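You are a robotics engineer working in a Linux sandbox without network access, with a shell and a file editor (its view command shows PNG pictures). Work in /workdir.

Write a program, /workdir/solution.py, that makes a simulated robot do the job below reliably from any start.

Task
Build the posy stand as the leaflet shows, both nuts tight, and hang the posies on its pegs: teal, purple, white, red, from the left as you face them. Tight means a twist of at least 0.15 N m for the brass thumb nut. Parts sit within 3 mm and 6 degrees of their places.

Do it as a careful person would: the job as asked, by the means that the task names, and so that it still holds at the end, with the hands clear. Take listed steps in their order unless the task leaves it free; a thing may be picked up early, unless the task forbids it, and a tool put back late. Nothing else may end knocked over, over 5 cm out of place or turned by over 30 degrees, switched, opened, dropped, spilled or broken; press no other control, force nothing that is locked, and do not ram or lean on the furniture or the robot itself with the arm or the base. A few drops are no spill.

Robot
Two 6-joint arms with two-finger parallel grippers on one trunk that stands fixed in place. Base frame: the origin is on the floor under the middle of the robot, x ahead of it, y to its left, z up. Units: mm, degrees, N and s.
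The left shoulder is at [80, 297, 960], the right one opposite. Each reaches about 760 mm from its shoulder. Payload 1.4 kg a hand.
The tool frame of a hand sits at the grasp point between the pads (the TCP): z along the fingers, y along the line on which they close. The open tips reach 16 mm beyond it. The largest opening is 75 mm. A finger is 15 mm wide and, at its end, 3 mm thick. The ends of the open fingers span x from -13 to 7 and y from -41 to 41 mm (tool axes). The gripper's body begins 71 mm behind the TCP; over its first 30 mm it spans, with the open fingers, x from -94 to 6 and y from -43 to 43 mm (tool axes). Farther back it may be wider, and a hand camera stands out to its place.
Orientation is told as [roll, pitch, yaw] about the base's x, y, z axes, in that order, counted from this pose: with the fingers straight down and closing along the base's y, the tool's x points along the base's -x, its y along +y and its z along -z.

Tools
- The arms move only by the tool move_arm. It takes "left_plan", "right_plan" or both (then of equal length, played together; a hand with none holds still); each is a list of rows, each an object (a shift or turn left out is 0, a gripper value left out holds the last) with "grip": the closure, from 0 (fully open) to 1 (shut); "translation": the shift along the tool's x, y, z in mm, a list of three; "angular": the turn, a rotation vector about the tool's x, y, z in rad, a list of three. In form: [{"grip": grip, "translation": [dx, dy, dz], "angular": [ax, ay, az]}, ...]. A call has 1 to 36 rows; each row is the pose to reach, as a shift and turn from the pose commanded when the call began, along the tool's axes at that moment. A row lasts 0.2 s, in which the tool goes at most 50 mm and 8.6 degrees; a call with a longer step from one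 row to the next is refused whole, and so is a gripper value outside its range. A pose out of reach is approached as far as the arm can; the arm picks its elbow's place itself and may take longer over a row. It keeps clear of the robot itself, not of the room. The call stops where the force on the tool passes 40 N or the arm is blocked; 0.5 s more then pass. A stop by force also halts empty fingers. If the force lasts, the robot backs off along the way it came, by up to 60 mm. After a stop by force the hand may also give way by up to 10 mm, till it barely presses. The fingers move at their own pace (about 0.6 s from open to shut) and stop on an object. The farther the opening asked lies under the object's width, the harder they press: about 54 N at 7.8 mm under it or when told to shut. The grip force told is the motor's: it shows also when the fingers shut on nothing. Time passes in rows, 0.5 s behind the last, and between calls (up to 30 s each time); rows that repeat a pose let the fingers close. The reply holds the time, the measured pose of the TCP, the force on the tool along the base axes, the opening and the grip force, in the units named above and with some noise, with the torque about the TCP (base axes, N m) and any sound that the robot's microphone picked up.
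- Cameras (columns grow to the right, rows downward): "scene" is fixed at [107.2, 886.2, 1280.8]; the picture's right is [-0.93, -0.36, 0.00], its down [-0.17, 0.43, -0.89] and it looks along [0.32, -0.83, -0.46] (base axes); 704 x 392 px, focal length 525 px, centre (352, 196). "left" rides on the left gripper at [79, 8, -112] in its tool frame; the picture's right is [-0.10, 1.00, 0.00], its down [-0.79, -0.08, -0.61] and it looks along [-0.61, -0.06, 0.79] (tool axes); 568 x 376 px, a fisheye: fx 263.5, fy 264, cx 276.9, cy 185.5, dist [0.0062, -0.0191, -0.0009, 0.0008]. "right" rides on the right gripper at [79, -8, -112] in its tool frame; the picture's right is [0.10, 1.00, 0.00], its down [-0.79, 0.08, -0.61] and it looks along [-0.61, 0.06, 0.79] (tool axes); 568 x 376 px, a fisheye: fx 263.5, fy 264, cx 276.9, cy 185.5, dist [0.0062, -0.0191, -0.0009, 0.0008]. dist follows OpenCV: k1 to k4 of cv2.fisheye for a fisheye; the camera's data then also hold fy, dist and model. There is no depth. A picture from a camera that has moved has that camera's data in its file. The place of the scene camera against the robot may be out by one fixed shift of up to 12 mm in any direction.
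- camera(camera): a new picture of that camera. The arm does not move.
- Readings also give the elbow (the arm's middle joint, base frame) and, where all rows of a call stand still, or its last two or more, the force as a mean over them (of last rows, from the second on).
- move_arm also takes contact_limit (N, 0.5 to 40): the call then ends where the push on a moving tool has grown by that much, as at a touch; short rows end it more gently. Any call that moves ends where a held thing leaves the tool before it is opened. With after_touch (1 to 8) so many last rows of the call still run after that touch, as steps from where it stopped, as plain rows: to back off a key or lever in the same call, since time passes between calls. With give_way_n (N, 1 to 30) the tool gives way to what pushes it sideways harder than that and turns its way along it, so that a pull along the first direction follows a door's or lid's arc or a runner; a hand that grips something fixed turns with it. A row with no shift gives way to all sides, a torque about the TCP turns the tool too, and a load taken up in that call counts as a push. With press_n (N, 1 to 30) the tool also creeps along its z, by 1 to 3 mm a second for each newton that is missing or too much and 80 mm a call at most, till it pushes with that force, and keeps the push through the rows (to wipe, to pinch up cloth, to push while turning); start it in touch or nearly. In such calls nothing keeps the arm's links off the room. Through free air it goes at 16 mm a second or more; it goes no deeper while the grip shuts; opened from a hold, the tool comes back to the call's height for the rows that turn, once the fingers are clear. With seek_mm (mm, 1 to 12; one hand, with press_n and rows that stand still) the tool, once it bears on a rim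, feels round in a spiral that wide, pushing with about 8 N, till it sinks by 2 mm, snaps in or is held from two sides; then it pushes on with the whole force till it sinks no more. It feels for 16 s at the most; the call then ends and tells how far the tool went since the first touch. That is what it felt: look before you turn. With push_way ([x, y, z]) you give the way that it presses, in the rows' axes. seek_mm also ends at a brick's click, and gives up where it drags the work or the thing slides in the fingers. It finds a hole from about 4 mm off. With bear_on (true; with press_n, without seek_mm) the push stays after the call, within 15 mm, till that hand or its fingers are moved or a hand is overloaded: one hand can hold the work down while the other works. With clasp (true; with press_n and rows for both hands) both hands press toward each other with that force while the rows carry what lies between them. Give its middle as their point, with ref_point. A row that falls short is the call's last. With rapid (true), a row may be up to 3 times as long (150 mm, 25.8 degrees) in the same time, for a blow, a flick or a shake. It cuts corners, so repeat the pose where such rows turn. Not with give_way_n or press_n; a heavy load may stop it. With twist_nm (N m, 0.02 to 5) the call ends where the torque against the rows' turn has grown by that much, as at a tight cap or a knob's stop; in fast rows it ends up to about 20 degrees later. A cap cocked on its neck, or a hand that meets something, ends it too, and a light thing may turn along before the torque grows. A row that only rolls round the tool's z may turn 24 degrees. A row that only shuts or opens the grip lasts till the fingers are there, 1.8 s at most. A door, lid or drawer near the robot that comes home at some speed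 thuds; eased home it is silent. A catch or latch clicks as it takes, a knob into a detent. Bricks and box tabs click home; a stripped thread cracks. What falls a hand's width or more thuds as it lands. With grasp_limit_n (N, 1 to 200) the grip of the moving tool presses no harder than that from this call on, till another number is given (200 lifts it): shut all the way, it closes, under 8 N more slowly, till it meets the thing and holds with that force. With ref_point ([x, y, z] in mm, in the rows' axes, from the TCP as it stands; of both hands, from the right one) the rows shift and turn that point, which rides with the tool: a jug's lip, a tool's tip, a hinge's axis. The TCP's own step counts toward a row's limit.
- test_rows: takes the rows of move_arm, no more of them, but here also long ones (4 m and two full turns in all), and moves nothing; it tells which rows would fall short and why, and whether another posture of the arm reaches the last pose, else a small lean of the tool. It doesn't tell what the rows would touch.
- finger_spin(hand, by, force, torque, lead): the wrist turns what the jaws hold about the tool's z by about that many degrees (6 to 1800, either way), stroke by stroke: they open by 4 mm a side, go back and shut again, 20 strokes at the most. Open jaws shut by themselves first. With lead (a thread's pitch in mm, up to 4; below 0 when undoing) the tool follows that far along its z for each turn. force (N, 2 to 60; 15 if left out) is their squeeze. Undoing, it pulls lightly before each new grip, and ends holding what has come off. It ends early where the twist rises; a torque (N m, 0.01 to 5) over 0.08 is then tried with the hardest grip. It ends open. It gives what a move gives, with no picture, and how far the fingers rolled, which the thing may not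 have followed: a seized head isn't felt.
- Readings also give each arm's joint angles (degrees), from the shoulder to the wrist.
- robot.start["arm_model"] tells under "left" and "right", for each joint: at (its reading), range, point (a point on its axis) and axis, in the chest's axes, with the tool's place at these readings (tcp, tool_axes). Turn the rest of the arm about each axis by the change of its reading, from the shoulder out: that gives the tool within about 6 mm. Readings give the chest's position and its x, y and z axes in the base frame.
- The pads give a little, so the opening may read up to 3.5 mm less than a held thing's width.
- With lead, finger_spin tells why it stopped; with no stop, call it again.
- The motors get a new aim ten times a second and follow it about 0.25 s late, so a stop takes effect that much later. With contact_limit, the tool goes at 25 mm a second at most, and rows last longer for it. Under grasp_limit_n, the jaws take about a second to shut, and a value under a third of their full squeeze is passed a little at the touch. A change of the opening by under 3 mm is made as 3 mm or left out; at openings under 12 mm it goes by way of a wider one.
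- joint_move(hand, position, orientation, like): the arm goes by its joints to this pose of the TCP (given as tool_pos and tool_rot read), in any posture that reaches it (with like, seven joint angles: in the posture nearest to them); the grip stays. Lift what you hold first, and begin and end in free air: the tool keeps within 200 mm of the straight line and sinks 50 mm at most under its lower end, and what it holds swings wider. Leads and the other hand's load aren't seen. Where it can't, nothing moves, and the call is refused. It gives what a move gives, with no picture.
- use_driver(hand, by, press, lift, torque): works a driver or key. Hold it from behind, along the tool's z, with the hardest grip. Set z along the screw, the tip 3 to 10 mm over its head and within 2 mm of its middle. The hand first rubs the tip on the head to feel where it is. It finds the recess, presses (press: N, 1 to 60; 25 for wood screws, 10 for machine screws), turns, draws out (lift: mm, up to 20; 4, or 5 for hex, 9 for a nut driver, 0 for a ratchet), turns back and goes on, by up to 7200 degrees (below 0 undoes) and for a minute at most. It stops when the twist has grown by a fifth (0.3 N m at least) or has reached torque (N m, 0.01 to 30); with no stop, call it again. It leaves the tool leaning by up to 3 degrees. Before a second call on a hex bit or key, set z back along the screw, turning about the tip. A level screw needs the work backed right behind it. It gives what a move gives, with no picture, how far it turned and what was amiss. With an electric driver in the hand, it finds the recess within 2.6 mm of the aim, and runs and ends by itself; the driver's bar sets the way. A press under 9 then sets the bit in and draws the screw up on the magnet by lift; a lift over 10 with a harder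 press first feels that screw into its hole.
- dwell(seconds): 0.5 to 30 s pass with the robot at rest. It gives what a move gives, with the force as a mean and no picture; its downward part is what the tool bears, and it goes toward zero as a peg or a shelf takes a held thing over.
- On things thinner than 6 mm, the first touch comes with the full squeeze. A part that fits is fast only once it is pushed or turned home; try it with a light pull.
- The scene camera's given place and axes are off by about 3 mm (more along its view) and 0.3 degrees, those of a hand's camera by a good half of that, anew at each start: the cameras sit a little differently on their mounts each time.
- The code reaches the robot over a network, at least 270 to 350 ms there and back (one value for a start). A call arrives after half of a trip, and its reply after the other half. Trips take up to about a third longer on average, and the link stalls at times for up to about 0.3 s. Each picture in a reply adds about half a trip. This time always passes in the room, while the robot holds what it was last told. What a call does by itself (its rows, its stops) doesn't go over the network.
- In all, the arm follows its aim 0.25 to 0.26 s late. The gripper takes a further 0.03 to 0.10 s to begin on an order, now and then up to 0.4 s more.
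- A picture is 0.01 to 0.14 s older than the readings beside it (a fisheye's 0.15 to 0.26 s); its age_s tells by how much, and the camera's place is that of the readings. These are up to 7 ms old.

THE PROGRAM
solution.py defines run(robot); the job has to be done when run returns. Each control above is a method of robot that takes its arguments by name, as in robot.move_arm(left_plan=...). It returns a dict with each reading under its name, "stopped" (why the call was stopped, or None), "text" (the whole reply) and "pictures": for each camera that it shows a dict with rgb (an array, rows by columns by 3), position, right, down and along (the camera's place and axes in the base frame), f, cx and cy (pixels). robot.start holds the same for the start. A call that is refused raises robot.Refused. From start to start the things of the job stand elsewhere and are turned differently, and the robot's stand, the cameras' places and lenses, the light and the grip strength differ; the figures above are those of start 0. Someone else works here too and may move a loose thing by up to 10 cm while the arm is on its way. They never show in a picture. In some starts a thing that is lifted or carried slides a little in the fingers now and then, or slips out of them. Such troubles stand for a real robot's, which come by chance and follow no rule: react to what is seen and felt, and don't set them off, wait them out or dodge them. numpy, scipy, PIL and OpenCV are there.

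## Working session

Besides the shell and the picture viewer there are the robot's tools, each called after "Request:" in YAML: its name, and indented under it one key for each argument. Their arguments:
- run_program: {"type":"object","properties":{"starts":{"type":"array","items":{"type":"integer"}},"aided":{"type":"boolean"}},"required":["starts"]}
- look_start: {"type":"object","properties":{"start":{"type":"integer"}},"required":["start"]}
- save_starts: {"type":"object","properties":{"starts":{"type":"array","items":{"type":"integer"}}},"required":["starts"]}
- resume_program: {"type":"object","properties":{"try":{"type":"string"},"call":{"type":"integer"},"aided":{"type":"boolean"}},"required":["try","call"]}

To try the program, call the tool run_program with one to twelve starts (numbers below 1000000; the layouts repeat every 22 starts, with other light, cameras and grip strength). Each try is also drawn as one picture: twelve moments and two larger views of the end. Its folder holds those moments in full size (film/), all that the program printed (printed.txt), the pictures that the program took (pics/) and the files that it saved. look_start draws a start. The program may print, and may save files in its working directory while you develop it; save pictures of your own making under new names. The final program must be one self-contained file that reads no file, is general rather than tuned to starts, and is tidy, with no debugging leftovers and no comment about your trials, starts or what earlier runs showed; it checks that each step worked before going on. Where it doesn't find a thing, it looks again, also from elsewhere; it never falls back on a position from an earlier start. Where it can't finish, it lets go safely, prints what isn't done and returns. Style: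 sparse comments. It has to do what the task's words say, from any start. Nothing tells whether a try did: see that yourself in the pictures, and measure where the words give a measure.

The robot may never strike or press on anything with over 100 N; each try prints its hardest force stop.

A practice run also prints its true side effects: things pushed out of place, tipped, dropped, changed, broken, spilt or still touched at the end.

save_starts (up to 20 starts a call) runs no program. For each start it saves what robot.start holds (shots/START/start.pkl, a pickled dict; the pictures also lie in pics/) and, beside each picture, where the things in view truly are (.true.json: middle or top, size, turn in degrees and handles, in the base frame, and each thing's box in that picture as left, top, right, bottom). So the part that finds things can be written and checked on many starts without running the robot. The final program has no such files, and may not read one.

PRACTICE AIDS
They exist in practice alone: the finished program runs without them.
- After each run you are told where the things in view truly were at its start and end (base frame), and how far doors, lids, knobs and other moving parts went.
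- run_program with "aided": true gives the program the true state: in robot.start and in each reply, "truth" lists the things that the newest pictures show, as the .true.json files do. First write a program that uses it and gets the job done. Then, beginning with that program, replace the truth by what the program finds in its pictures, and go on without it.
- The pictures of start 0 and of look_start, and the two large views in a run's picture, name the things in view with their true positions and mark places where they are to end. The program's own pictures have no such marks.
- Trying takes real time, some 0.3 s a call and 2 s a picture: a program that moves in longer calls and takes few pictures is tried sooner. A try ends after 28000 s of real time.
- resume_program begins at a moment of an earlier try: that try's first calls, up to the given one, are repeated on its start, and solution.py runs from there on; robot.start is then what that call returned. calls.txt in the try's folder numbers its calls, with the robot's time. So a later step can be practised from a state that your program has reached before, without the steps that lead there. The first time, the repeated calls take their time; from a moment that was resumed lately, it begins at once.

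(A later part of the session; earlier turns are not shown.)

```bash
cd /workdir/dev; sed -n 250,330p harness.py; cat src/e_search.py src/f_motion.py
```

```text
        for k in cuts:
            job.play(arm,path[at:k]); at=k; show(f'{call}_{k}')

def grafted(run,look):
    import looks,glob
    k=max(n for n in (int(f.split('_')[-1][:-4]) for f in glob.glob(f'/workdir/runs/{run}/state_*.pkl')) if n<=look)
    n,job,extra=pickle.load(open(f'/workdir/runs/{run}/state_{k}.pkl','rb')); w=looks.load(run,look)[0]
    m=dict(zip(job.world.parts,w.parts)); job.world=w; job.mishaps=[]
    job.planted,job.started=({s:m[p] for s,p in d.items()} for d in (job.planted,job.started))
    job.tight={m[p] for p in job.tight}; job.turned={m[p]:v for p,v in job.turned.items()}; upgrade(job)
    return job
def graft(robot,run,look,until=None):
    job=grafted(run,look); pickle.dump((look,job,{}),open('state_graft.pkl','wb'))
    go(robot,os.path.relpath(os.getcwd(),'/workdir/runs')+'/state_graft',until)


# Finding things afresh

CELL, AREA = 3.0, box((150, -480), (780, 640))


@lru_cache(None)
def template(kind, yaw):
    """Weights on the table's grid: positive on the part's wood or brass, negative around it."""
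    reach = int(np.abs(kind.boxes).max() / CELL) + 9
    ticks = np.arange(-reach, reach + 1) * CELL
    p = carry(spin(Z, -yaw), grid(ticks, ticks, [0]))[:, :2]
    away = np.min([box_distance(p, b[:, :2]) for b in kind.boxes], 0)
    core, band = np.min([box_distance(p, b[:, :2]) for b in kind.solids], 0) < -2, (away > 7) & (away < 19)
    if kind is POSY:
        ring = np.hypot(p[:, 0] - RING, p[:, 1])
        core = (box_distance(p, box((12, -4), (40, 4))) < 0) | (np.abs(ring - RING_RADIUS) < 2)
        band = (band & (p[:, 0] > 10)) | (ring < 6)
    return (core / core.sum() - band / band.sum()).reshape(len(ticks), -1).astype(np.float32)


def candidates(view, camera, kind, count=8):
    """Poses on the table at which the picture, seen from above, looks like the part."""
    margin = np.abs(kind.boxes).max() + 25
    xs, ys = (np.arange(lo - margin, hi + margin, CELL) for lo, hi in AREA.T)
    cells = grid(xs, ys, [TABLE + 13]).reshape(len(xs), len(ys), 3)
    points = carry(inv(camera), cells)
    red, green, wood = np.moveaxis(sample(np.dstack([view.rgb[..., :2], view.wood]), view.project(points)), -1, 0)
    seen = view.shows(points) & (camera[2, 3] - TABLE > 0.35 * norm(points, axis=-1))
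    if kind in (POST, RAIL) and (seen & (wood < 0.2)).any():
        pale = ramp(red / np.median(red[seen & (wood < 0.2)] + 1), 0.9, 1.4)
        wood = wood * (0.5 + 0.5 * (pale if kind is POST else 1 - pale))
    if kind in (POSY, NUT):
        wood = wood * ramp(green / (red + 1) - 0.1 * (kind is NUT), 0.45, 0.6)
    wood = np.where(seen, wood, 0.3).astype(np.float32)
    yaws = {"nut": [0], "base": range(0, 180, 4), "rail": range(0, 180, 3),
            "post": range(0, 360, 4), "posy": range(0, 360, 8)}[kind.name]
    merits = np.array([cv2.filter2D(wood, -1, template(kind, yaw)) for yaw in yaws])
    best = np.where(box_distance(cells[..., :2], AREA) < 0, merits.max(0), 0)
    for _ in range(count):
        i, j = np.unravel_index(best.argmax(), best.shape)
        if best[i, j] < 0.3:
            return
        T = shift(xs[i], ys[j], TABLE + kind.rest) @ spin(Z, yaws[merits[:, i, j].argmax()])
        yield T
        taken = 0.6 * np.abs(kind.boxes).max((0, 1))[:2] * [[-1], [1]]
        best[box_distance(carry(inv(T), cells)[..., :2], taken) < 14] = 0


def rests(kind, astray):
    """The ways in which a part may lie, in the frame of its usual one."""
    turns = spin(Z, (0, 180) if kind in (POST, RAIL) else [0])
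    if astray:
        rolls = {RAIL: (0, -90, 180), POST: (0, 45), POSY: (0, -55, 55)}.get(kind, [0])
        turns = np.vstack([turns @ spin(X, roll) for roll in rolls])
    if astray and kind is NUT:
        turns = np.vstack([spin(X, (0, 180)), shift(z=4) @ spin(Z, range(0, 360, 45)) @ spin(X, 90)])
    return pose(p=kind.middle) @ turns @ pose(p=-kind.middle)


def alike(kind, A, B):
    """Whether two poses show the part lying the same way."""
    axes = {NUT: [2], RAIL: [0, 2]}.get(kind, [0])
    return np.all((A[:3, axes] * B[:3, axes]).sum(0) > 0.85)


def merit(view, kind, edge):
    """How surely a fit shows this kind of part: it must be near, and match all along and, unless burnt out, in hue."""
    if not edge or edge.weight.sum() < 18:
        return 0.0
    uv = view.project(carry(edge.pose, kind.core)[None])
    r, g, b = np.median(sample(view.rgb, uv)[0], 0)
    hue, far = (r - g) / max(r - b, 1), norm(carry(edge.pose, kind.centre)) - 450 - kind.length
    off_hue = max(hue - kind.hues[1], (kind.hues[0] - hue) * (sample(view.burnt, uv).mean() < 0.3), 0)
    return min(edge.match, edge.weakest + 0.3, edge.firm + 0.35, edge.share) - 2 * off_hue - max(far, 0) / 500


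def tones(view, T, points, others=()):
    points = carry(T, points)
    seen = view.shows(points)
    for other, U in others:
        seen &= ~crosses(carry(inv(U), points), place(inv(U)), other.solids[0], 1)
    return sample(view.rgb, view.project(points[None]))[0][seen] if seen.mean() > 0.6 else None


def label_side(view, T, others):
    """+1 where the base's -y face bears the label, -1 where the other does, 0 where it can't be told."""
    eye = place(inv(T))
    side = -np.sign(eye[1])
    middle, ends = (tones(view, T, grid(xs, [-45 * side], (12, 15, 18)), others)
                    for xs in (np.arange(-36, 37, 4), (-110, -100, -90, -80, 80, 90, 100, 110)))
    if middle is None or ends is None or abs(eye[1]) - 45 < 0.3 * norm(eye):
        return 0
    contrast = np.percentile(middle[:, 2], 70) / np.percentile(ends[:, 2], 70)
    return side if contrast > 1.8 else -side if contrast < 1.4 else 0


def posy_colour(view, T):
    rgb = tones(view, T, grid(np.arange(-62, -22, 2), np.arange(-12, 13, 2), [6]))
    if rgb is None:
        return None
    r, g, b = rgb.T + 8
    shares = {"red": np.mean((r > 1.7 * g) & (g < 1.25 * b)), "purple": np.mean((b > 1.25 * g) & (r > 0.98 * g)),
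              "teal": np.mean((g > 1.18 * r) & (b > 1.12 * r) & (b < 1.15 * g))}
    colour = max(shares, key=shares.get)
    if shares[colour] > 0.25:
        return colour
    return "white" if shares[colour] < 0.15 and g.std() > 0.15 * g.mean() and np.mean(r > 1.25 * b) < 0.25 else None


class World:
    """The arms and the parts, kept up to date from pictures."""

    def __init__(self, start):
        self.state, self.rng = Filter(), np.random.default_rng(0)
        self.left, self.right = self.arms = [Arm(self.state, *a, start) for a in (("left", 1), ("right", -1))]
        self.base, self.rail = Part(self.state, BASE, "base"), Part(self.state, RAIL, "rail")
        self.posts = [Part(self.state, POST, "post") for _ in range(2)]
        self.nuts = [Part(self.state, NUT, "nut") for _ in range(2)]
        self.posies = [Part(self.state, POSY, colour) for colour in COLOURS]
        self.parts = [self.base, self.rail] + self.posts + self.posies + self.nuts

    def other(self, arm):
        return self.right if arm is self.left else self.left

    def view(self, arm, picture):
        view, to_camera = View(picture), inv(arm.camera.pose)
        for owner in self.arms:
            hand, rest = owner.pieces()
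            for cloud in hand + (rest[-6:-4] if owner is arm else rest):
                view.block(carry(to_camera, cloud))
        return view

    def around(self, arm, parts):
        to_camera = inv(arm.camera.pose)
        return [(p.kind, to_camera @ p.pose) for p in self.parts if p.known and p not in parts]

    def accept(self, arm, part, edge):
        # Errors of the models and the lens limit what one picture can tell.
        floor = np.diag(scatter(0.08 + 4e-4 * norm(place(edge.pose)), 0.06) ** 2)
        soften = inv(np.eye(6) + edge.info @ floor)
        self.state.learn(arm.camera, part, edge.pose, soften @ edge.info, soften @ edge.pull)

    def measure(self, view, arm, parts, strict=False):
        """For each part: True where it is seen, False where it should show but doesn't, else None."""
        poses, prior = self.state.doubt(arm.camera, parts)
        edges = fit(view, [(p.kind, T) for p, T in zip(parts, poses)], prior, self.around(arm, parts), self.rng)
        shown = {p: e for p, e in zip(parts, edges) if e and e.weight.sum() > 8}
        agreed = sum(e.weight.sum() * (e.match - 0.65) for e in shown.values()) > 0
        seen = dict.fromkeys(parts)
        for part, edge in shown.items():
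            good = merit(view, part.kind, edge) > 0.78 if strict else agreed and edge.good
            seen[part] = True if good else False if edge.share > 0.5 else None
            if good:
                self.accept(arm, part, edge)
        return seen

    def recognise(self, view, camera, kind, T, astray, around):
        """Fits each way in which the part may lie at T. Gives the best fit, its merit and its lead over the others."""
        ray = place(camera) - carry(T, kind.centre)
        ray, starts = ray / ray[2], T @ rests(kind, astray)
        spread = np.diag(scatter((6, 6, 8), (2, 2, 4)))
        if astray:
            degrees = (10, 10, 12) if kind.length < 200 else 4
            spread = np.c_[np.diag(scatter((5, 5, 4), degrees)), np.r_[8 * ray, 0, 0, 0]]
            on_base = carry(inv(self.base.pose), carry(T, kind.centre) + BASE_TOP * ray)
            if self.base.known and box_distance(on_base[:2], BASE.solids[0][:, :2]) < kind.length / 3:
                starts = np.vstack([pose(p=height * ray) @ starts for height in (0, BASE_TOP / 2, BASE_TOP)])
        roots = [level(kind, start) @ spread for start in starts]
        fits = [fit(view, [(kind, inv(camera) @ start)], root @ root.T, around, self.rng)[0]
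                for start, root in zip(starts, roots)]
        best = max(fits, key=partial(merit, view, kind))
        rivals = [e.match for e in fits if best and e and not alike(kind, e.pose, best.pose)]
        return best, merit(view, kind, best), best and best.match - max(rivals, default=0)

    def search(self, view, arm, parts):
        """Looks for these parts of one kind, and takes up or makes sure of those that it finds."""
        kind, wanted, camera = parts[0].kind, list(parts), arm.camera.pose
        astray, bar = any(p.astray for p in parts), 0.78 - min(0.1, 0.004 * max(p.searches for p in parts))
        only = astray and sum(not p.sure for p in self.posies) == 1
        view = view.without([(k, U) for k, U in self.around(arm, parts) if k.length >= kind.length])
        for T in [*(lying(kind, p.pose) for p in parts if p.astray), *candidates(view, camera, kind)]:
            around = [(k, U) for k, U in self.around(arm, wanted) if not (astray and k is BASE)]
            best, worth, lead = self.recognise(view, camera, kind, T, astray, around)
            side = worth > bar and (label_side(view, best.pose, around) if kind is BASE else 1)
            if side < 0:
                best, = fit(view, [(kind, best.pose @ spin(Z, 180))], np.diag(scatter(0.6, 0.3) ** 2), around, self.rng)
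            if not side or not best:
                continue
            T, colour = camera @ best.pose, kind is POSY and posy_colour(view, best.pose)
            centre, flat = carry(T, kind.centre), T[2, 2] > 0.7
            there = [p for p in self.parts
                     if p.kind is kind and p.known and norm(carry(p.pose, kind.centre) - centre) < 18]
            for part in there or [p for p in wanted if not p.known]:
                if part in wanted and (kind is not POSY or colour == part.name or (only and not colour and flat)):
                    if not there or not alike(kind, T, part.pose):
                        part.take_up(T)
                        part.seen_from = place(camera)
                        self.accept(arm, part, best)
                    part.sure = lead > 0.04 and unit(part.seen_from - centre) @ unit(place(camera) - centre) < 0.975
                    wanted.remove(part)
                    break
            if not wanted:
                return

    def fitted(self):
        return [p for p in self.parts if p.known and p.rides_on(self.base)]

    def frame(self):
        """The base and the wooden parts that are built on it."""
        return [self.base] + [p for p in self.fitted() if p.kind in (POST, RAIL)]

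    def relocate(self, view, arm):
        """Looks round its last place for the base together with what is built on it."""
        base, frame, last = self.base, self.frame(), self.base.pose
        guesses = last @ nudge(self.rng.normal(0, 1, (9, 6)) * np.outer(range(9), scatter((6, 6, 0), (0, 0, 1.6))))
        for T in [*guesses, *candidates(view, arm.camera.pose, BASE, 3)]:
            base.lay(T @ spin(Z, 180 * (T[:, 0] @ last[:, 0] < 0)), 25, 7)
            poses, prior = self.state.doubt(arm.camera, frame)
            edges = fit(view, [(p.kind, U) for p, U in zip(frame, poses)], prior, [], self.rng)
            shown = [e for e in edges if e and e.share > 0.25]
            if len(shown) > 1 and shown[0] is edges[0] and all(e.match > 0.75 and e.firm > 0.3 for e in shown):
                base.lay(arm.camera.pose @ edges[0].pose, 5, 2)
                base.sure = True
                return
        base.lay(last, 40, 30)
        base.known = False

    def observe(self, view, arm):
        """Updates all known parts and looks for the others. Gives the outcome for each."""
        if not self.base.known and len(self.frame()) > 1:
            self.relocate(view, arm)
        known = [p for p in self.parts if p.known and (self.base.known or not p.rides_on(self.base))]
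        seen = self.measure(view, arm, known) if known else {}
        for part in [p for p in known if seen[p] is False]:
            seen.update(self.measure(view, arm, [part], not any(seen.values())))
            if seen[part] is False and not part.sure:
                part.lose()
                del seen[part]
        for part in [p for p in self.parts if not p.known and seen.get(p.parent)]:
            part.known = part.sure = bool(self.measure(view, arm, [part], True)[part])
        if any(seen.values()) or False not in seen.values():
            for kind in (RAIL, BASE, POST, POSY, NUT):
                missing = [p for p in self.parts if p.kind is kind and not p.sure]
                if missing:
                    self.search(view, arm, missing)
            for part in [p for p in self.parts if not p.known]:
                part.odds *= 1 - 0.8 * self.coverage(view, arm, max(55, part.kind.length / 3))
        return seen

    def coverage(self, view, arm, radius):
        """How well the picture shows each place on the table and its surroundings."""
        camera = arm.camera.pose
        around = Part.PLACES[:, None] + radius * grid((-1, 0, 1), (-1, 0, 1), [0])
        rays = place(camera) - Part.PLACES
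        return (view.shows(carry(inv(camera), around)).all(1) * ramp(unit(rays)[:, 2], 0.45, 0.8)
                * ramp(norm(rays, axis=1), 520, 380))


# Motion

PEDESTAL, TRUNK = box((-300, -700, 0), (158, 700, 893)), box((-300, -700, 0), (125, 700, 1300))
SHAKE = np.outer([1, -0.85, 0.7, -0.55, 0.4, -0.25, 0.1, 0], [0.5, 0.6, -0.8, 0.8, 0.8, 0.8]) * DEG


class Setback(Exception):
    """A step went wrong in a way that a fresh attempt may mend."""


class DeadEnd(Exception):
    """The job can't be finished."""


def eased(path, tools, mm, degrees):
    """Spreads a path of joint angles over rows, starting and ending gently."""
    distance, angle = gap(tools[:-1], tools[1:])
    cost = np.max([distance / mm, angle / degrees, np.abs(np.diff(path, axis=0)).max(1) / DEG / degrees], 0)
    length = np.r_[0, np.cumsum(cost + 1e-9)]
    t = np.linspace(0, 1, int(1.5 * length[-1]) + 3)[1:]
    return np.stack([np.interp(t * t * (3 - 2 * t) * length[-1], length, joint) for joint in path.T], 1)


def through(*points):
    legs = [np.linspace(a, b, 2 + int(np.abs(b - a).max() / (2 * DEG)))[1:] for a, b in zip(points, points[1:])]
    return np.vstack([points[0]] + legs)


class Rig:
    """Moves the arms on the estimate and keeps them off the things."""

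    def __init__(self, robot):
        self.robot, self.world = robot, World(robot.start)
        self.rng = np.random.default_rng(1)
        self.walls, self.mishaps, self.ground = [PEDESTAL, TRUNK], [], None

    def obstacles(self, arm, skip=()):
        out, base = [(np.eye(4), b) for b in self.walls], self.world.base
        adrift = 15 * max(base.misses - 1, 0) if base.known else 30
        for part in self.world.parts:
            if (part.known or part.parent) and part not in skip and not (arm and part.rides_on(arm)):
                T, doubt = part.pose, adrift * part.rides_on(base) + 8 * (not part.known)
                out += [(T, b + [[-doubt], [doubt]]) for b in part.kind.boxes]
        return out

    def body(self, arm, q, opening, load=None):
        """Points with radii that cover the arm, and its load, at each of these joint angles."""
        frames = arm.frames(q)
        hand = np.vstack([PALM, finger(-1, opening), finger(1, opening)] + ([] if load is None else [load]))
        balls = np.stack([carry(frames[int(b[0])], b[1:4]) for b in BALLS[4:]], -2)
        return (np.concatenate([balls, carry(frames[6], hand)], -2),
                np.r_[BALLS[4:, 4], np.full(len(PALM), 3), np.zeros(len(hand) - len(PALM))])

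    def apart(self, points, radii, arm, q):
        """Clearance of such points from an arm at the joint angles q."""
        frames = arm.frames(q)
        balls = np.array([carry(frames[int(b[0])], b[1:4]) for b in BALLS])
        hand = carry(inv(frames[6]), points)
        gaps = [norm(points - ball, axis=-1) - r for ball, r in zip(balls, BALLS[:, 4])]
        wide = arm.opening / 2 + np.array([9, 25])
        gaps += [box_distance(hand, box((-30, -wide[0], -15), (7, wide[0], 16))),
                 box_distance(hand, box((-62, -wide[1], -68), (7, wide[1], -15))),
                 box_distance(hand, box((-94, -48, -101), (7, 48, -61)))]
        return (np.min(gaps, 0) - radii).min(-1)

    def clearance(self, arm, q, opening=None, load=None, obstacles=None, alone=False):
        points, radii = self.body(arm, q, arm.opening if opening is None else opening, load)
        other = self.world.other(arm)
        least = np.inf if alone else self.apart(points, radii, other, other.q) - 14
        # The robot keeps clear of itself by its readings, not by where the hand truly is.
        least = np.minimum(least, box_distance(carry(arm.chain.tool(q), PALM), PEDESTAL).min(-1) - 8)
        # The elbow and forearm stay high above everything but the other arm.
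        points, radii = points[..., 5:, :], radii[5:]
        least = np.minimum(least, (points[..., 2] - TABLE - radii).min(-1) + 2)
        low, high = (points - radii[:, None]).min(1) - 35, (points + radii[:, None]).max(1) + 35
        for T, bounds in self.obstacles(arm) if obstacles is None else obstacles:
            middle, half = carry(T, bounds.mean(0)), np.abs(T[:3, :3]) @ np.ptp(bounds, axis=0) / 2
            near = ((middle + half > low) & (middle - half < high)).all(1)
            if near.any():
                gaps = box_distance((points[near] - place(T)) @ T[:3, :3], bounds) - radii
                least[near] = np.minimum(least[near], gaps.min(1))
        return least

    def load_of(self, arm):
        return carry(arm.held.offset, arm.held.kind.cloud) if arm.held else None

    def exposure(self, arm, tools):
        """A cost for carrying a part high, or near the edge of the ground."""
        if not arm.held:
            return 0.0
        at = carry(tools @ arm.held.offset, arm.held.kind.middle)
        return np.sum(np.maximum(at[:, 2] - TABLE - 120, 0) / 60
                      + np.maximum(box_distance(at[:, :2], self.ground) + 70, 0) / 12)

    def route(self, arm, goal):
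        """Bends the straight path in joint space until it is free. Gives it and the clearance that it lacks."""
        load, obstacles, rng = self.load_of(arm), self.obstacles(arm), self.rng
        ends = self.clearance(arm, np.array([arm.q, goal]), None, load, obstacles)

        def rated(stops):
            path = through(*stops)
            tools = arm.chain.tool(path)
            near = [norm(place(tools - tools[i]), axis=1) + 200 * norm(path - path[i], axis=1) for i in (0, -1)]
            wanted = np.minimum(22, np.minimum(ends[0] + 0.1 * near[0], ends[1] + 0.1 * near[1]) - 1.5)
            clear = self.clearance(arm, path, None, load, obstacles)
            lack = np.maximum(wanted - clear, 0)
            return SimpleNamespace(stops=stops, path=path, lack=lack.max(),
                                   cost=lack @ lack + 2 * len(path) + self.exposure(arm, tools),
                                   free=np.all(clear > np.minimum(0.4 * wanted, wanted - 1)))

        def bent(way, size, drift):
            """The way with a few of its stops shifted and turned at random."""
            first, last = np.sort(rng.integers(1, 5, 2))
            stops, chosen = way.stops.copy(), slice(first, last + 1)
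            step, turn = size * (rng.normal(0, 55, 3) + drift), nudge(size * rng.normal(0, 1, 6) * scatter(0, 14))
            stops[chosen], room = arm.chain.solve(pose(p=step) @ arm.chain.tool(stops[chosen]) @ turn)
            stops[1:-1] = np.clip(stops[1:-1], Chain.LOW + DEG, Chain.HIGH - DEG)
            return rated(stops) if room.min() > -15 else way

        best = now = straight = rated(arm.q + np.outer([0, 0.15, 0.4, 0.6, 0.85, 1], goal - arm.q))
        for attempt in range(600):
            if best.free and best.lack <= attempt / 25:
                break
            now = straight if attempt % 120 == 0 else now
            size = rng.uniform(0.1, 1) * min(1.5, 0.3 + now.lack / 25)
            now = min(now, bent(now, size, (-35, 0, 35)), key=lambda way: way.cost)
            best = min(best, now, key=lambda way: (not way.free, way.cost))
        else:
            raise Setback("no free way for the %s arm" % arm.name)
        allowed = max(best.lack, 2)
        for _ in range(150 if arm.held else 0):
            best = min(best, bent(best, rng.uniform(0.1, 0.7), (15, 0, -25)),
                       key=lambda way: (not way.free or way.lack > allowed, way.cost))
        return best.path, best.lack

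    def note(self, reply, driven):
        for arm in self.world.arms:
            arm.follow(arm.reading(reply), arm is driven)
            arm.opening, arm.twist = reply[arm.name + "_gripper_width"], reply[arm.name + "_ft_torque"][2]

    def play(self, arm, path, grips=None, **options):
        """Commands these joint angles, one a row."""
        for first in range(0, len(path), 36):
            tools = arm.chain.tool(np.array(path[first:first + 36]))
            rows = [{"translation": d[:3].tolist(), "angular": d[3:].tolist()} for d in nudge_of(inv(arm.aim) @ tools)]
            for row, grip in zip(rows, grips[first:] if grips else ()):
                row["grip"] = grip
            try:
                reply = self.robot.move_arm(**{arm.name + "_plan": rows}, **options)
            except self.robot.Refused as refusal:
                raise Setback(refusal)
            self.note(reply, None if grips else arm)
            trouble = reply["stopped"] or self.fell_short(arm, reply)
            arm.aim = arm.reading(reply) if trouble else tools[-1]
            for holder in self.world.arms:
                if holder.held and not grips and holder.opening < holder.held.kind.width - 6:
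                    part, holder.held = holder.held, None
                    part.lose()
                    raise Setback("the %s slipped out" % part.name)
            if trouble:
                self.mishaps.append((arm, arm.pose))
                raise Setback(trouble)

    def fell_short(self, arm, reply):
        """Tells of a row that wasn't reached, and then makes the measured pose the commanded one."""
        if "out of reach" not in reply["text"]:
            return None
        with suppress(self.robot.Refused):
            self.robot.joint_move(hand=arm.name, position=reply[arm.name + "_tool_pos"],
                                  orientation=reply[arm.name + "_tool_rot"], like=reply[arm.name + "_joint angles"])
        return "the %s arm fell short" % arm.name

    def command(self, arm):
        return arm.chain.solve(arm.aim)[0]

    def lead(self, arm, q, push=None):
        """How far the soft joints are commanded past q to bear the load and to push (point, force)."""
        frames, part = arm.frames(q), arm.held
        loads = [push] if push else []
        if part:
            loads.append((carry(frames[6] @ part.offset, part.kind.middle), part.kind.weight * Z))
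        return arm.bias + sum(arm.chain.torques(frames, *load) for load in loads) / Chain.STIFFNESS

    def follow(self, arm, path, mm, degrees, push=None, shake=0.0):
        """Runs along a path that starts where the arm is. A fading shake at its end frees the joints."""
        start, end = self.command(arm) - arm.q, self.lead(arm, path[-1], push)
        length = np.r_[0, np.cumsum(norm(np.diff(path, axis=0), axis=1) + 1e-6)]
        path = path + start + np.outer(length / length[-1], end - start)
        rows = eased(path, arm.chain.tool(path), mm, degrees)
        self.play(arm, np.vstack([rows, rows[-1] + shake * SHAKE if shake else rows[-1:]]))

    def reach(self, arm, T):
        q, room = arm.joints(T)
        if room.min() < -1:
            raise Setback("out of the %s arm's reach" % arm.name)
        return q

    def travel(self, arm, T):
        path, lack = self.route(arm, self.reach(arm, T))
        self.follow(arm, path, *np.array((26, 4.5) if arm.held else (36, 5.5)) / (1 + lack / 10))

    def curve(self, arm, tools, mm, degrees, push=None, shake=0.0):
        """Runs through tool poses, the first of which is about where the tool is."""
        self.follow(arm, np.vstack([arm.q, self.reach(arm, tools)[1:]]), mm, degrees, push, shake)

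    def line(self, arm, T, mm=14.0, push=None, shake=0.0):
        self.follow(arm, self.reach(arm, blend(arm.pose, T, np.linspace(0, 1, 12))), mm, 3, push, shake)

    def settle(self, arm, T, within, point=(0, 0, 0), tries=4):
        """Brings this point of the tool, in free air, to where it is at the pose T."""
        for _ in range(tries):
            self.line(arm, T, 10, shake=1.0)
            lag = np.clip(self.reach(arm, T) - arm.q, -1.5 * DEG, 1.5 * DEG)
            arm.bias += lag * (0.25 + 0.5 * ramp(np.abs(lag), 0.3 * DEG, 0.9 * DEG))
            if norm((carry(T, point) - carry(arm.pose, point)) * (1, 1, 0.6)) < within:
                return True
        return False

    @contextmanager
    def close_work(self, arm):
        """After a setback in here, the hand backs out straight to where it began."""
        start = arm.pose
        try:
            yield
        except Setback:
            self.mishaps.append((arm, arm.pose))
            if not arm.held:
                self.grip(arm, 45)
            self.line(arm, start, 6)
            raise

    def grip(self, arm, opening, limit=200):
        closure = float(np.clip(1 - opening / 75, 0, 1))
        self.play(arm, [self.command(arm)] * 2, [closure] * 2, grasp_limit_n=limit)

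    def picture(self, arm):
        return self.robot.camera(camera=arm.name)["pictures"][arm.name]

    def look(self, arm):
        view, base = self.world.view(arm, self.picture(arm)), self.world.base
        seen = self.world.observe(view, arm)
        outcomes = [seen.get(part) for part in self.world.frame()]
        votes = outcomes.count(True) - outcomes.count(False)
        base.misses = 0 if votes > 0 else base.misses + (votes < 0)
        if base.misses > 3:
            base.lose()
            raise Setback("the base isn't where it was")
        return view, seen

    def park(self, arm):
        T = hand_pose((270, 390 * arm.side, 1010), 20 * arm.side, -10)
        if gap(arm.pose, T)[0] > 30:
            self.travel(arm, T)

    def viewpoint(self, arm, target, prefer, distance=(150, 230), avoid=(), skip=()):
        """A tool pose from which the camera sees the target; prefer rates the directions toward the camera."""
        count, rng, other = 3000, self.rng, self.world.other(arm)
        toward = np.arctan2(*(target - arm.chain.root)[1::-1]) / DEG
        R = hand_pose((0, 0, 0), toward + rng.uniform(-70, 70, count), rng.uniform(-80, 10, count),
                      rng.uniform(-35, 35, count))
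        side, up = rng.uniform(-0.65, 0.65, count), rng.uniform(0.1, 0.5, count)
        ray = unit(np.c_[np.tan(side), -np.tan(up), np.ones(count)])
        far = rng.uniform(*distance, count)
        seen_at = carry(arm.camera.offset, ray * far[:, None])
        tools = pose(p=target - np.einsum("nij,nj->ni", R[:, :3, :3], seen_at)) @ R
        q, room = arm.joints(tools)
        eyes = carry(tools, place(arm.camera.offset))
        merit = (prefer(unit(eyes - target)) - far / 400 + np.minimum(room, 12) / 30
                 - ramp(np.hypot(0.55 * side, up), 0.36, 0.22) - 0.08 * norm(q - arm.q, axis=1))
        order = [i for i in np.argsort(-merit) if room[i] > 3][:240]
        obstacles, hiding = self.obstacles(arm), self.obstacles(arm, skip)
        for first in range(0, len(order), 30):
            chosen = np.array(order[first:first + 30])
            free = self.clearance(arm, q[chosen], None, self.load_of(arm), obstacles) > 22
            for busy in avoid:
                free &= self.apart(*self.body(arm, q[chosen], arm.opening), other, busy) > 36
            sight = target + (eyes[chosen] - target)[:, None] * np.linspace(0.2, 1, 12)[:, None]
            free &= self.apart(sight, 0, other, avoid[-1] if len(avoid) else other.q) > 4
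            for T, bounds in hiding:
                free &= ~crosses(carry(inv(T), sight[:, 0]), carry(inv(T), sight[:, -1]), bounds, 3)
            if free.any():
                return tools[chosen[free][0]]
        return None
```

```bash
cd /workdir/dev; cat src/g_handling.py
```

```text
# Picking and placing

HOVER, EASY_REACH = 45.0, np.array([380, 40])
# Place, yaw and pitch of the holds on a posy's stem that keep the fingers off its leaves and its ring.
STEM_HOLDS = ((14, 0, 36), (19, 0, 28), (22, 0, 15), (23, 0, 0), (25, 0, -14), (27, 0, -30), (29, 0, -43), (30, 0, -49),
              (31, 180, 15), (28, 180, 0), (25, 180, -14), (23, 180, -30), (22, 180, -43), (21, 180, -49))


def fingertips(kind):
    return np.vstack([finger(side, kind.width + 9, FINGER[:1]) for side in (-1, 1)])


def holds(kind, places, yaws, pitches, tip=3.5, rolls=(0,)):
    """Tool poses in the frame of a lying part, with the fingertips this high over the table and the camera clear."""
    x, *turns = grid(places, yaws, pitches, rolls).T
    R = hand_pose((0, 0, 0), *turns)
    pad, lowest = carry(R, (-2, 0, 12)), carry(R, fingertips(kind))[..., 2].min(1)
    G = shift(x - pad[:, 0], -pad[:, 1], tip - kind.rest - lowest) @ R
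    return G[box_distance(carry(G, BALLS[-1, 1:4]), kind.solids[0]) > BALLS[-1, 4] - 3]


def any_holds(kind):
    """Costs and holds for merely moving a part."""
    if kind is POSY:
        G = np.vstack([holds(kind, *hold, rolls=(0, -18, 18)) for hold in STEM_HOLDS])
    else:
        G = holds(kind, {POST: (50, 80, 110, 140), RAIL: (0, -60, 60, -120, 120), NUT: 0}[kind],
                  range(0, 360, 20 if kind is NUT else 180), (41, 36, 28, 15, 0, -14, -30, -43, -49))
    lever = np.abs(G[:, 0, 3] - kind.middle[0])
    return lever / 300 + 1.5 * (lever > 90) + 0.5 * np.abs(G[:, 2, 2] + 0.98) + 5 * np.abs(G[:, 2, 1]), G


def strain(arm, tools):
    """A cost for how near the arm comes to its limits over each series of poses."""
    room = arm.room(tools).min(-1)
    return np.where(room > 3.5, 1 - np.minimum(room, 16) / 16, np.inf)


def cheapest(moves, ends, stop):
    """The cheapest series of (spot, way) from spot 0, where each way takes a part up and puts it down."""
    so_far, links, best, least = np.r_[0, stop[1:] + np.inf], [], [], np.inf
    for _ in range(4):
        total = so_far[:, None] + ends
        if total.min() < least:
            least, (spot, way) = total.min(), np.unravel_index(total.argmin(), total.shape)
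            best = [(spot, moves.shape[1] + way)]
            for sources, ways in links[::-1]:
                way = ways[spot]
                best[:0], spot = [(sources[way], way), (spot, way)], sources[way]
        taken = so_far[:, None] + moves
        put = taken.min(0) + moves
        links.append((taken.argmin(0), put.argmin(1)))
        so_far = put.min(1) + stop
    return best


def raised(T, heights):
    """Each of the poses T at each of these heights above it."""
    return shift(z=np.array(heights, float)) @ T[..., None, :, :]


class Handler(Rig):
    """Finds, picks up and moves the parts."""

    def __init__(self, robot):
        super().__init__(robot)
        self.goal, self.reserved, self.setbacks = None, [], 0

    def survey(self):
        world = self.world
        for arm in world.arms:
            self.park(arm)
            self.grip(arm, 0)
            arm.camera.local = inv(arm.chain.tool(arm.q)) @ camera_pose(self.picture(arm))
        views = [((340, 170, 1040), -20, -20, 0), ((400, 110, 1000), -35, -25, 15), ((330, 120, 930), 25, -25, -10),
                 ((400, 120, 900), -80, -10, 0), ((400, 150, 920), -20, -55, -15), ((330, 200, 890), -35, 8, 0)]
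        for arm in world.arms:
            for (x, y, z), yaw, pitch, roll in views:
                self.travel(arm, hand_pose((x, y * arm.side, z), yaw * arm.side, pitch, roll * arm.side))
                self.look(arm)
            self.park(arm)
        for part in world.parts:
            self.find(part)
        self.bound_ground()

    def bound_ground(self):
        """Keeps the work to the stretch of table on which the parts lie."""
        world = self.world
        ends = np.vstack([carry(p.pose, p.kind.cloud) for p in world.parts])
        back = carry(world.base.pose, BASE.cloud)[:, 0].max()
        self.ground = box((max(185, ends[:, 0].min()), ends[:, 1].min() - 5), (back + 10, ends[:, 1].max() + 45))
        # The leaflet leans back behind the base.
        self.walls.append(box((back + 80, world.base.pose[1, 3] - 330, 800), (1200, 1200, 1020)))

    def find(self, part):
        """Looks for a missing part wherever it is likeliest to be, and then again from another side."""
        while not part.sure:
            part.searches += 1
            if part.searches > 40:
                raise DeadEnd("can't find the " + part.name)
            span = part.kind.length / 3 + np.array([0, 100])
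            if (part.known and part.searches % 5) or (part.parent and part.searches % 5 == 3):
                spot = carry(part.pose, part.kind.centre)
                before, along = unit(part.seen_from - spot), part.pose[:3, 0] * part.kind.length / 200
                self.inspect(spot, lambda v: -2 * np.abs(v[:, 2] - 0.7) - 2 * ramp(v @ before, 0.9, 0.97)
                             - np.abs(v @ along), 160 + span, [part])
            else:
                part.lose()
                spot = max(part.PLACES, key=lambda p: part.odds @ part.near(p, 50))
                part.odds *= 1 - 0.4 * part.near(spot, 60)
                if part.kind is BASE:
                    self.inspect(spot, lambda v: -2 * np.abs(v[:, 2] - 0.5), (300, 420), self.world.parts)
                else:
                    self.inspect(spot, lambda v: v[:, 2], 230 + span)

    def inspect(self, target, prefer, distance, skip=()):
        """Looks at a point with whichever free hand gets the better view."""
        rng = self.rng
        for arm in sorted(self.world.arms, key=lambda a: rng.normal(0, 60) - target[1] * a.side):
            other = self.world.other(arm)
            if not arm.held:
                if not other.held:
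                    self.park(other)
                T = self.viewpoint(arm, target, lambda v: prefer(v) + 0.5 * rng.random(len(v)), distance, skip=skip)
                if T is not None:
                    self.grip(arm, 0)
                    self.travel(arm, T)
                    return self.look(arm)[1]
        return {}

    def tightness(self, arm, tools, opening, obstacles, least=1.5):
        """A cost for how near the arm comes to things at these poses, and to where it has had a mishap."""
        q, room = arm.joints(tools)
        clear = self.clearance(arm, q, opening, None, obstacles, True) - least
        if clear.min() < 0 or room.min() < 1:
            return np.inf
        repeats = sum(np.any(np.less(gap(T, tools), [[30], [20]]).all(0)) for owner, T in self.mishaps if owner is arm)
        return ramp(clear.min(), 4, 0) + 2 * ramp(clear[-1], 16, 0) + repeats

    def spots(self, part):
        """Free places on the table for a part, with the room around each: now, and off what is reserved."""
        cells = grid(*(np.arange(lo, hi, 4) for lo, hi in self.ground.T), [TABLE + 12])
        count, kind = 30000 if part.kind in (POST, RAIL) else 3000, part.kind
        rng = np.random.default_rng(self.setbacks)
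        xy = rng.uniform(*self.ground, (count, 2))
        poses = shift(*xy.T, TABLE + kind.rest) @ spin(Z, rng.uniform(-180, 180, count))
        points = carry(poses, np.unique(kind.cloud * (1, 1, 0), axis=0))[..., :2]
        space, rooms = np.minimum(20 - box_distance(cells[:, :2], self.ground), 40), []
        for things in (self.obstacles(None, [part]), self.reserved):
            for T, bounds in things:
                space = np.minimum(space, box_distance(carry(inv(T), cells), bounds))
            plan = np.pad(space.reshape(len(np.unique(cells[:, 0])), -1), 1)
            index = np.clip(np.int32((points - self.ground[0]) / 4 + 1.5), 0, np.array(plan.shape) - 1)
            rooms.append(plan[index[..., 0], index[..., 1]].min(1))
        chosen = np.union1d(*(np.flatnonzero(room > 16)[:800] for room in rooms))
        return poses[chosen], rooms[0][chosen], rooms[1][chosen]

    def in_the_way(self, part, things):
        points = carry(part.pose, part.kind.cloud)
        return any(box_distance(carry(inv(T), points), bounds).min() < 10 for T, bounds in things)

    def plan(self, part, options):
        """The first of the fewest and easiest moves that end with a part taken by one of the options.

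        An option is a cost, an arm and a hold. Gives arm, hold and where to put the part (None: keep it).
        """
        kind, obstacles = part.kind, self.obstacles(None, [part])
        poses, room, lasting = self.spots(part)
        distance, angle = gap(part.pose, poses)
        stop = np.r_[np.inf, 3 - room / 40 + distance / 700 + angle / 300 * (kind is not NUT)]
        stay = np.where(np.r_[not self.in_the_way(part, self.reserved), lasting > 16], 0, np.inf)
        poses = np.concatenate([part.pose[None], poses])
        ways = [(cost, arm, G) for arm in self.world.arms for cost, G in zip(*any_holds(kind))]
        moves, ways, whim = len(ways), ways + options, min(0.15 * self.setbacks, 1)
        costs = np.array([cost + self.rng.uniform(0, whim) + strain(arm, raised(poses @ G, (0, HOVER)))
                          for cost, arm, G in ways]).T
        costs[:, moves:] += stay[:, None]
        checked, fresh = set(), [(0, way) for way in np.flatnonzero(costs[0] < np.inf)]
        for _ in range(400):
            for spot, way in fresh:
                _, arm, G = ways[way]
                tight = self.tightness(arm, raised(poses[spot] @ G, (0, 20, HOVER)), kind.width + 9,
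                                       obstacles + (self.coming(part) if way >= moves else []))
                costs[spot, way] += tight
                if spot and tight > 0.5:
                    distance, angle = gap(poses[spot], poses[1:])
                    costs[1:, way] += 0.3 * ((distance < 40) & (angle < 30))
                    stop[1:] += 0.03 * (distance < 40)
            checked.update(fresh)
            steps = cheapest(costs[:, :moves], costs[:, moves:], stop)
            fresh = [step for step in steps if step not in checked]
            if not steps:
                break
            if not fresh:
                return (*ways[steps[0][1]][1:], poses[steps[1][0]] if len(steps) > 1 else None)
        raise Setback("can't get a good hold on the " + part.name)

    def plan_turn(self, part):
        """Arm, hold and pose of release that tip a part toward upright by up to a quarter turn, or just move it."""
        kind, P, rng, count = part.kind, part.pose, self.rng, 6000
        obstacles, (spots, room, _) = self.obstacles(None, [part]), self.spots(part)
        chosen = rng.integers(len(spots), size=count)
        turn = rng.uniform(66 if kind is NUT else 48, 90, count) * (rng.random(count) < 0.9)
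        heading = np.arctan2(-P[0, 2], P[1, 2]) / DEG + (P[2, 2] < -0.7) * rng.uniform(0, 360, count)
        frame = pose(p=carry(P, kind.centre)) @ spin(Z, heading if kind is NUT else np.full(count, yaw_of(P)))
        hand = hand_pose((0, 0, 0), 90 * (kind is NUT) + 180 * rng.integers(2, size=count), rng.uniform(-50, 44, count))
        G = inv(P) @ frame @ hand @ shift(1, 0, -14)
        ends = spots[chosen] @ spin(X, turn) @ inv(frame) @ P
        lowest = np.c_[carry(ends, kind.cloud)[..., 2], carry(ends @ G, fingertips(kind))[..., 2] - 2].min(1)
        ends = shift(z=TABLE - lowest) @ ends
        tools = np.concatenate([raised(T @ G, (0, 20, HOVER)) for T in (P, ends)], 1)
        leeway = room[chosen] + np.minimum(-box_distance(place(ends)[:, :2], self.ground), 60)
        gain = turn / 15 + leeway / (20 if kind is NUT else 60) - gap(P, ends)[0] / 200
        costs = [strain(arm, tools) for arm in self.world.arms] - gain
        for a, i in zip(*np.unravel_index(np.argsort(costs, None)[:1500], costs.shape)):
            arm = self.world.arms[a]
            if (costs[a, i] < np.inf and self.tightness(arm, tools[i], kind.width + 9, obstacles) < np.inf
                    and self.graspable(kind, spots[chosen[i]], obstacles, 1.3)):
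                return arm, G[i], ends[i]
        return None

    def coming(self, part):
        """What will stand in the room by the time that this part is needed."""
        return [] if self.goal is None else [(self.goal, b) for b in FRAME[:{RAIL: 2, POSY: 4}.get(part.kind, 3)]]

    def graspable(self, kind, at, obstacles, effort=np.inf):
        return any(strain(arm, T) < 0.4 * effort and self.tightness(arm, T, kind.width + 9, obstacles) < effort
                   for arm in self.world.arms for T in raised(at @ any_holds(kind)[1], (0, 20, HOVER)))

    def free_up(self, part):
        """Gets a part to lie the right way up where a hand can take it."""
        for _ in range(8):
            self.find(part)
            wrong_way = upset(part.kind, part.pose)
            if not wrong_way and self.graspable(part.kind, part.pose, self.obstacles(None, [part])):
                return
            turn = wrong_way and self.plan_turn(part)
            if turn:
                self.move(part, *turn)
            else:
                self.tease_out(part)
        raise Setback("can't get at the " + part.name)

    def make_ready(self, part, options):
        """Moves a part until it lies clear and one of the options can take it. Gives that arm and hold."""
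        for _ in range(6):
            self.free_up(part)
            arm, G, T = self.plan(part, options)
            if T is None:
                return arm, G
            self.move(part, arm, G, T)
        raise Setback("can't get a good hold on the " + part.name)

    def move(self, part, arm, G, T):
        self.pick(arm, part, G)
        self.put_down(arm, T)

    def plan_tug(self, posy):
        """Arm and poses that draw a posy nearer by its head, with the opening and the push for them."""
        rng, count, obstacles = self.rng, 4000, self.obstacles(None, [posy])
        head = carry(posy.pose, POSY.middle + np.outer(rng.uniform(-8, 8, count), X)) * (1, 1, 0) + (TABLE + 6) * Z
        start = hand_pose(head, *rng.uniform((-180, -50), (180, -10), (count, 2)).T) @ shift(1, 0, -16)
        pulls = pose(p=70 * carry(spin(Z, rng.uniform(0, 360, count)), X))
        tools = np.concatenate([raised(start, (HOVER, 0)), raised(pulls @ start, (0, HOVER))], 1)
        room = np.min([box_distance(carry(inv(T) @ pulls @ posy.pose, POSY.cloud), b).min(1) for T, b in obstacles], 0)
        gain = np.where(room > 8, np.minimum(room, 30) / 10, -np.inf) - 2 * np.abs(start[:, :3, 1] @ posy.pose[:3, 0])
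        costs = [strain(arm, tools) + place(pulls) @ unit(place(posy.pose) - arm.chain.root) / 20 - gain
                 for arm in self.world.arms]
        for a, i in zip(*np.unravel_index(np.argsort(costs, None)[:300], (2, count))):
            if costs[a][i] + self.tightness(self.world.arms[a], tools[i], 70, obstacles) < np.inf:
                return self.world.arms[a], tools[i], 70, 0
        return None

    def plan_shove(self, part):
        """The like for shut fingertips that move a part from behind it, or else pressing on it."""
        kind, rng, count = part.kind, self.rng, 6000
        obstacles, centre = self.obstacles(None, [part]), carry(part.pose, kind.centre)
        ways, behind = carry(spin(Z, rng.uniform(0, 360, count)), X), rng.random(count) < 0.7
        moved = carry(part.pose, kind.cloud[::3]) + np.multiply.outer([7, 18, 35], ways)[:, :, None]
        room = np.min([box_distance(carry(inv(T), moved), bounds).min(-1) for T, bounds in obstacles], 0)
        along = rng.uniform(*kind.solids[0][:, 0] + (9, -9), count) - kind.centre[0]
        along *= rng.random(count) < 0.7
        run_up = behind * rng.uniform(18, 55, count)
        tips = centre + np.outer(along, part.pose[:3, 0]) - run_up[:, None] * ways
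        tips[:, 2] = np.where(behind, TABLE + 6, tips[:, 2] + kind.width / 2)
        start = hand_pose(tips, *rng.uniform((-180, -50, -20), (180, 20, 20), (count, 3)).T) @ shift(1, 0, -16)
        end = pose(p=np.maximum(run_up + 20, 35)[:, None] * ways) @ start
        tools = np.concatenate([raised(start, (HOVER, 0)), raised(end, (0, HOVER))], 1)
        inward = ways[:, :2] @ (EASY_REACH - centre[:2])
        gain = (np.minimum(room, 25).sum(0) / 10 + inward / 60 + 4 * behind - 3 * start[:, 2, 2]
                - 3 * np.abs(along) / kind.length)
        costs = [strain(arm, tools) for arm in self.world.arms] - gain + run_up / 30
        for a, i in zip(*np.unravel_index(np.argsort(costs, None), costs.shape)):
            arm = self.world.arms[a]
            landing = self.obstacles(None) if behind[i] else obstacles
            if costs[a, i] < np.inf and all(self.tightness(arm, T, 0, things) < np.inf
                                            for T, things in ((tools[i, :2], landing), (tools[i, 2:], obstacles))):
                return arm, tools[i], 0, 0 if behind[i] else 3
        part.lose()
        raise Setback("can't get at the " + part.name)

    def tease_out(self, part):
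        """Slides a part that no hold can get at into the open."""
        before = carry(part.pose, part.kind.centre)
        arm, tools, opening, press = (part.kind is POSY and self.plan_tug(part)) or self.plan_shove(part)
        self.make_way(arm, tools)
        self.grip(arm, opening)
        self.travel(arm, tools[0])
        self.confirm(arm, part)
        tools = pose(p=(carry(part.pose, part.kind.centre) - before) * (1, 1, 0)) @ tools
        with self.close_work(arm):
            self.settle(arm, shift(z=12) @ tools[1], 1.5, tries=2)
            for T, then in zip(shift(z=-2 * press) @ tools[1:3], (0, opening)):
                self.line(arm, T, 4, (place(T), -press * Z))
                self.grip(arm, then, 4)
        self.line(arm, shift(z=HOVER) @ arm.pose)
        part.lose()

    def fetch(self, part, options):
        arm, G = self.make_ready(part, options)
        self.pick(arm, part, G)
        return arm

    def make_way(self, arm, tools):
        """Parks the other arm if it is near any of these poses."""
        other = self.world.other(arm)
        points, radii = self.body(arm, through(arm.q, *self.reach(arm, tools)), 40, self.load_of(arm))
        if self.apart(points, radii, other, other.q).min() < 50:
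            self.park(other)

    def confirm(self, arm, part):
        """Measures a lying part from close by, with a second look from higher up if in doubt."""
        start = arm.pose
        for height in (0, 50):
            if height and arm.room(shift(z=height) @ start) > 2:
                self.travel(arm, shift(z=height) @ start)
            part.loosen(level(part.kind, part.pose) * scatter((2.5, 2.5, 0), (0, 0, 2)))
            view, seen = self.look(arm)
            if seen[part]:
                return
        part.lose()
        self.world.search(view, arm, [part])
        raise Setback("the %s isn't where it was" % part.name)

    def pick(self, arm, part, G):
        width = part.kind.width
        self.make_way(arm, raised(part.pose @ G, (HOVER, 0)))
        q = self.reach(arm, raised(part.pose @ G, (0, 20)))
        opening = next(width + extra for extra in (22, 16, 12, 9) if extra == 9 or self.clearance(
            arm, q, width + extra, None, self.obstacles(arm, [part]), True).min() > min(extra / 4, 5))
        self.grip(arm, max(opening, 45))
        self.travel(arm, shift(z=HOVER) @ part.pose @ G)
        self.confirm(arm, part)
        self.grip(arm, opening)
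        with self.close_work(arm):
            self.settle(arm, shift(z=28) @ part.pose @ G, 1.5, tries=2)
            self.settle(arm, part.pose @ G, 1.0, tries=2)
            self.grip(arm, 0)
            if abs(arm.opening - width + 1) > 3.5:
                part.lose()
                raise Setback("missed the " + part.name)
        self.seize(arm, part, G)
        self.line(arm, shift(z=HOVER) @ arm.pose, 10)

    def seize(self, arm, part, G):
        """The pads centre and square the part; it stays as it lay along them."""
        part.lay_as = inv(lying(part.kind, part.pose)) @ part.pose if upset(part.kind, part.pose) else np.eye(4)
        d = nudge_of(inv(arm.pose) @ part.pose @ G) * (1, 0, 1, 0, 1, 0)
        local = nudge(d) @ inv(G)
        play = scatter((1.5, 0.4, 1.5), (0.6, 1.5, 0.6) if part.kind in (POST, RAIL) else (3, 3, 3))
        part.reset(arm, local, twists(inv(local)) * play)
        arm.held = part

    def check_hold(self, arm, *watchers):
        """Measures anew how the part lies in the fingers, as it may have slid."""
        part = arm.held
        for width in (1, 2.5):
            part.loosen(width * twists(inv(part.offset)) * scatter((2, 0.05, 2), (0.1, 3, 0.1)))
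            if self.sees(part, arm, *watchers):
                return True
        return False

    def sees(self, part, *eyes):
        return any([self.look(eye)[1].get(part) for eye in eyes])

    def put_down(self, arm, T):
        part = arm.held
        self.make_way(arm, raised(T @ inv(part.offset), (HOVER, 0)))
        self.travel(arm, shift(z=HOVER) @ T @ inv(part.offset))
        seen, flat = self.check_hold(arm), T[2, 2] > 0.9999
        with self.close_work(arm):
            self.line(arm, shift(z=8) @ T @ inv(part.offset))
            self.line(arm, shift(z=-2) @ T @ inv(part.offset), 4)
        self.let_go(arm, part.kind.width + (12 if flat else 9))
        part.lay(part.pose, 2, 2)
        if not (seen and flat):
            part.lose()
        if not flat:
            self.line(arm, arm.pose @ shift(z=-25), 5)
        self.line(arm, shift(z=HOVER) @ arm.pose)

    def lay_aside(self, arm):
        """Puts the held part, the way up that it lay, on the nearest free place where it can be taken again."""
        part, obstacles = arm.held, self.obstacles(arm)
        spots, room, _ = self.spots(part)
        poses = spots @ part.lay_as
        distance, angle = gap(part.pose, poses)
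        tools = raised(poses @ inv(part.offset), (0, 20, HOVER))
        costs = strain(arm, tools) - room / 40 + distance / 300 + angle / 200
        for i in np.argsort(costs)[:300]:
            if (costs[i] + self.tightness(arm, tools[i], part.kind.width + 12, obstacles, -3) < np.inf
                    and self.graspable(part.kind, spots[i], obstacles)):
                return self.put_down(arm, poses[i])
        raise Setback("no place to put the %s down" % part.name)

    def let_go(self, arm, opening):
        arm.held = None
        self.grip(arm, opening)
```

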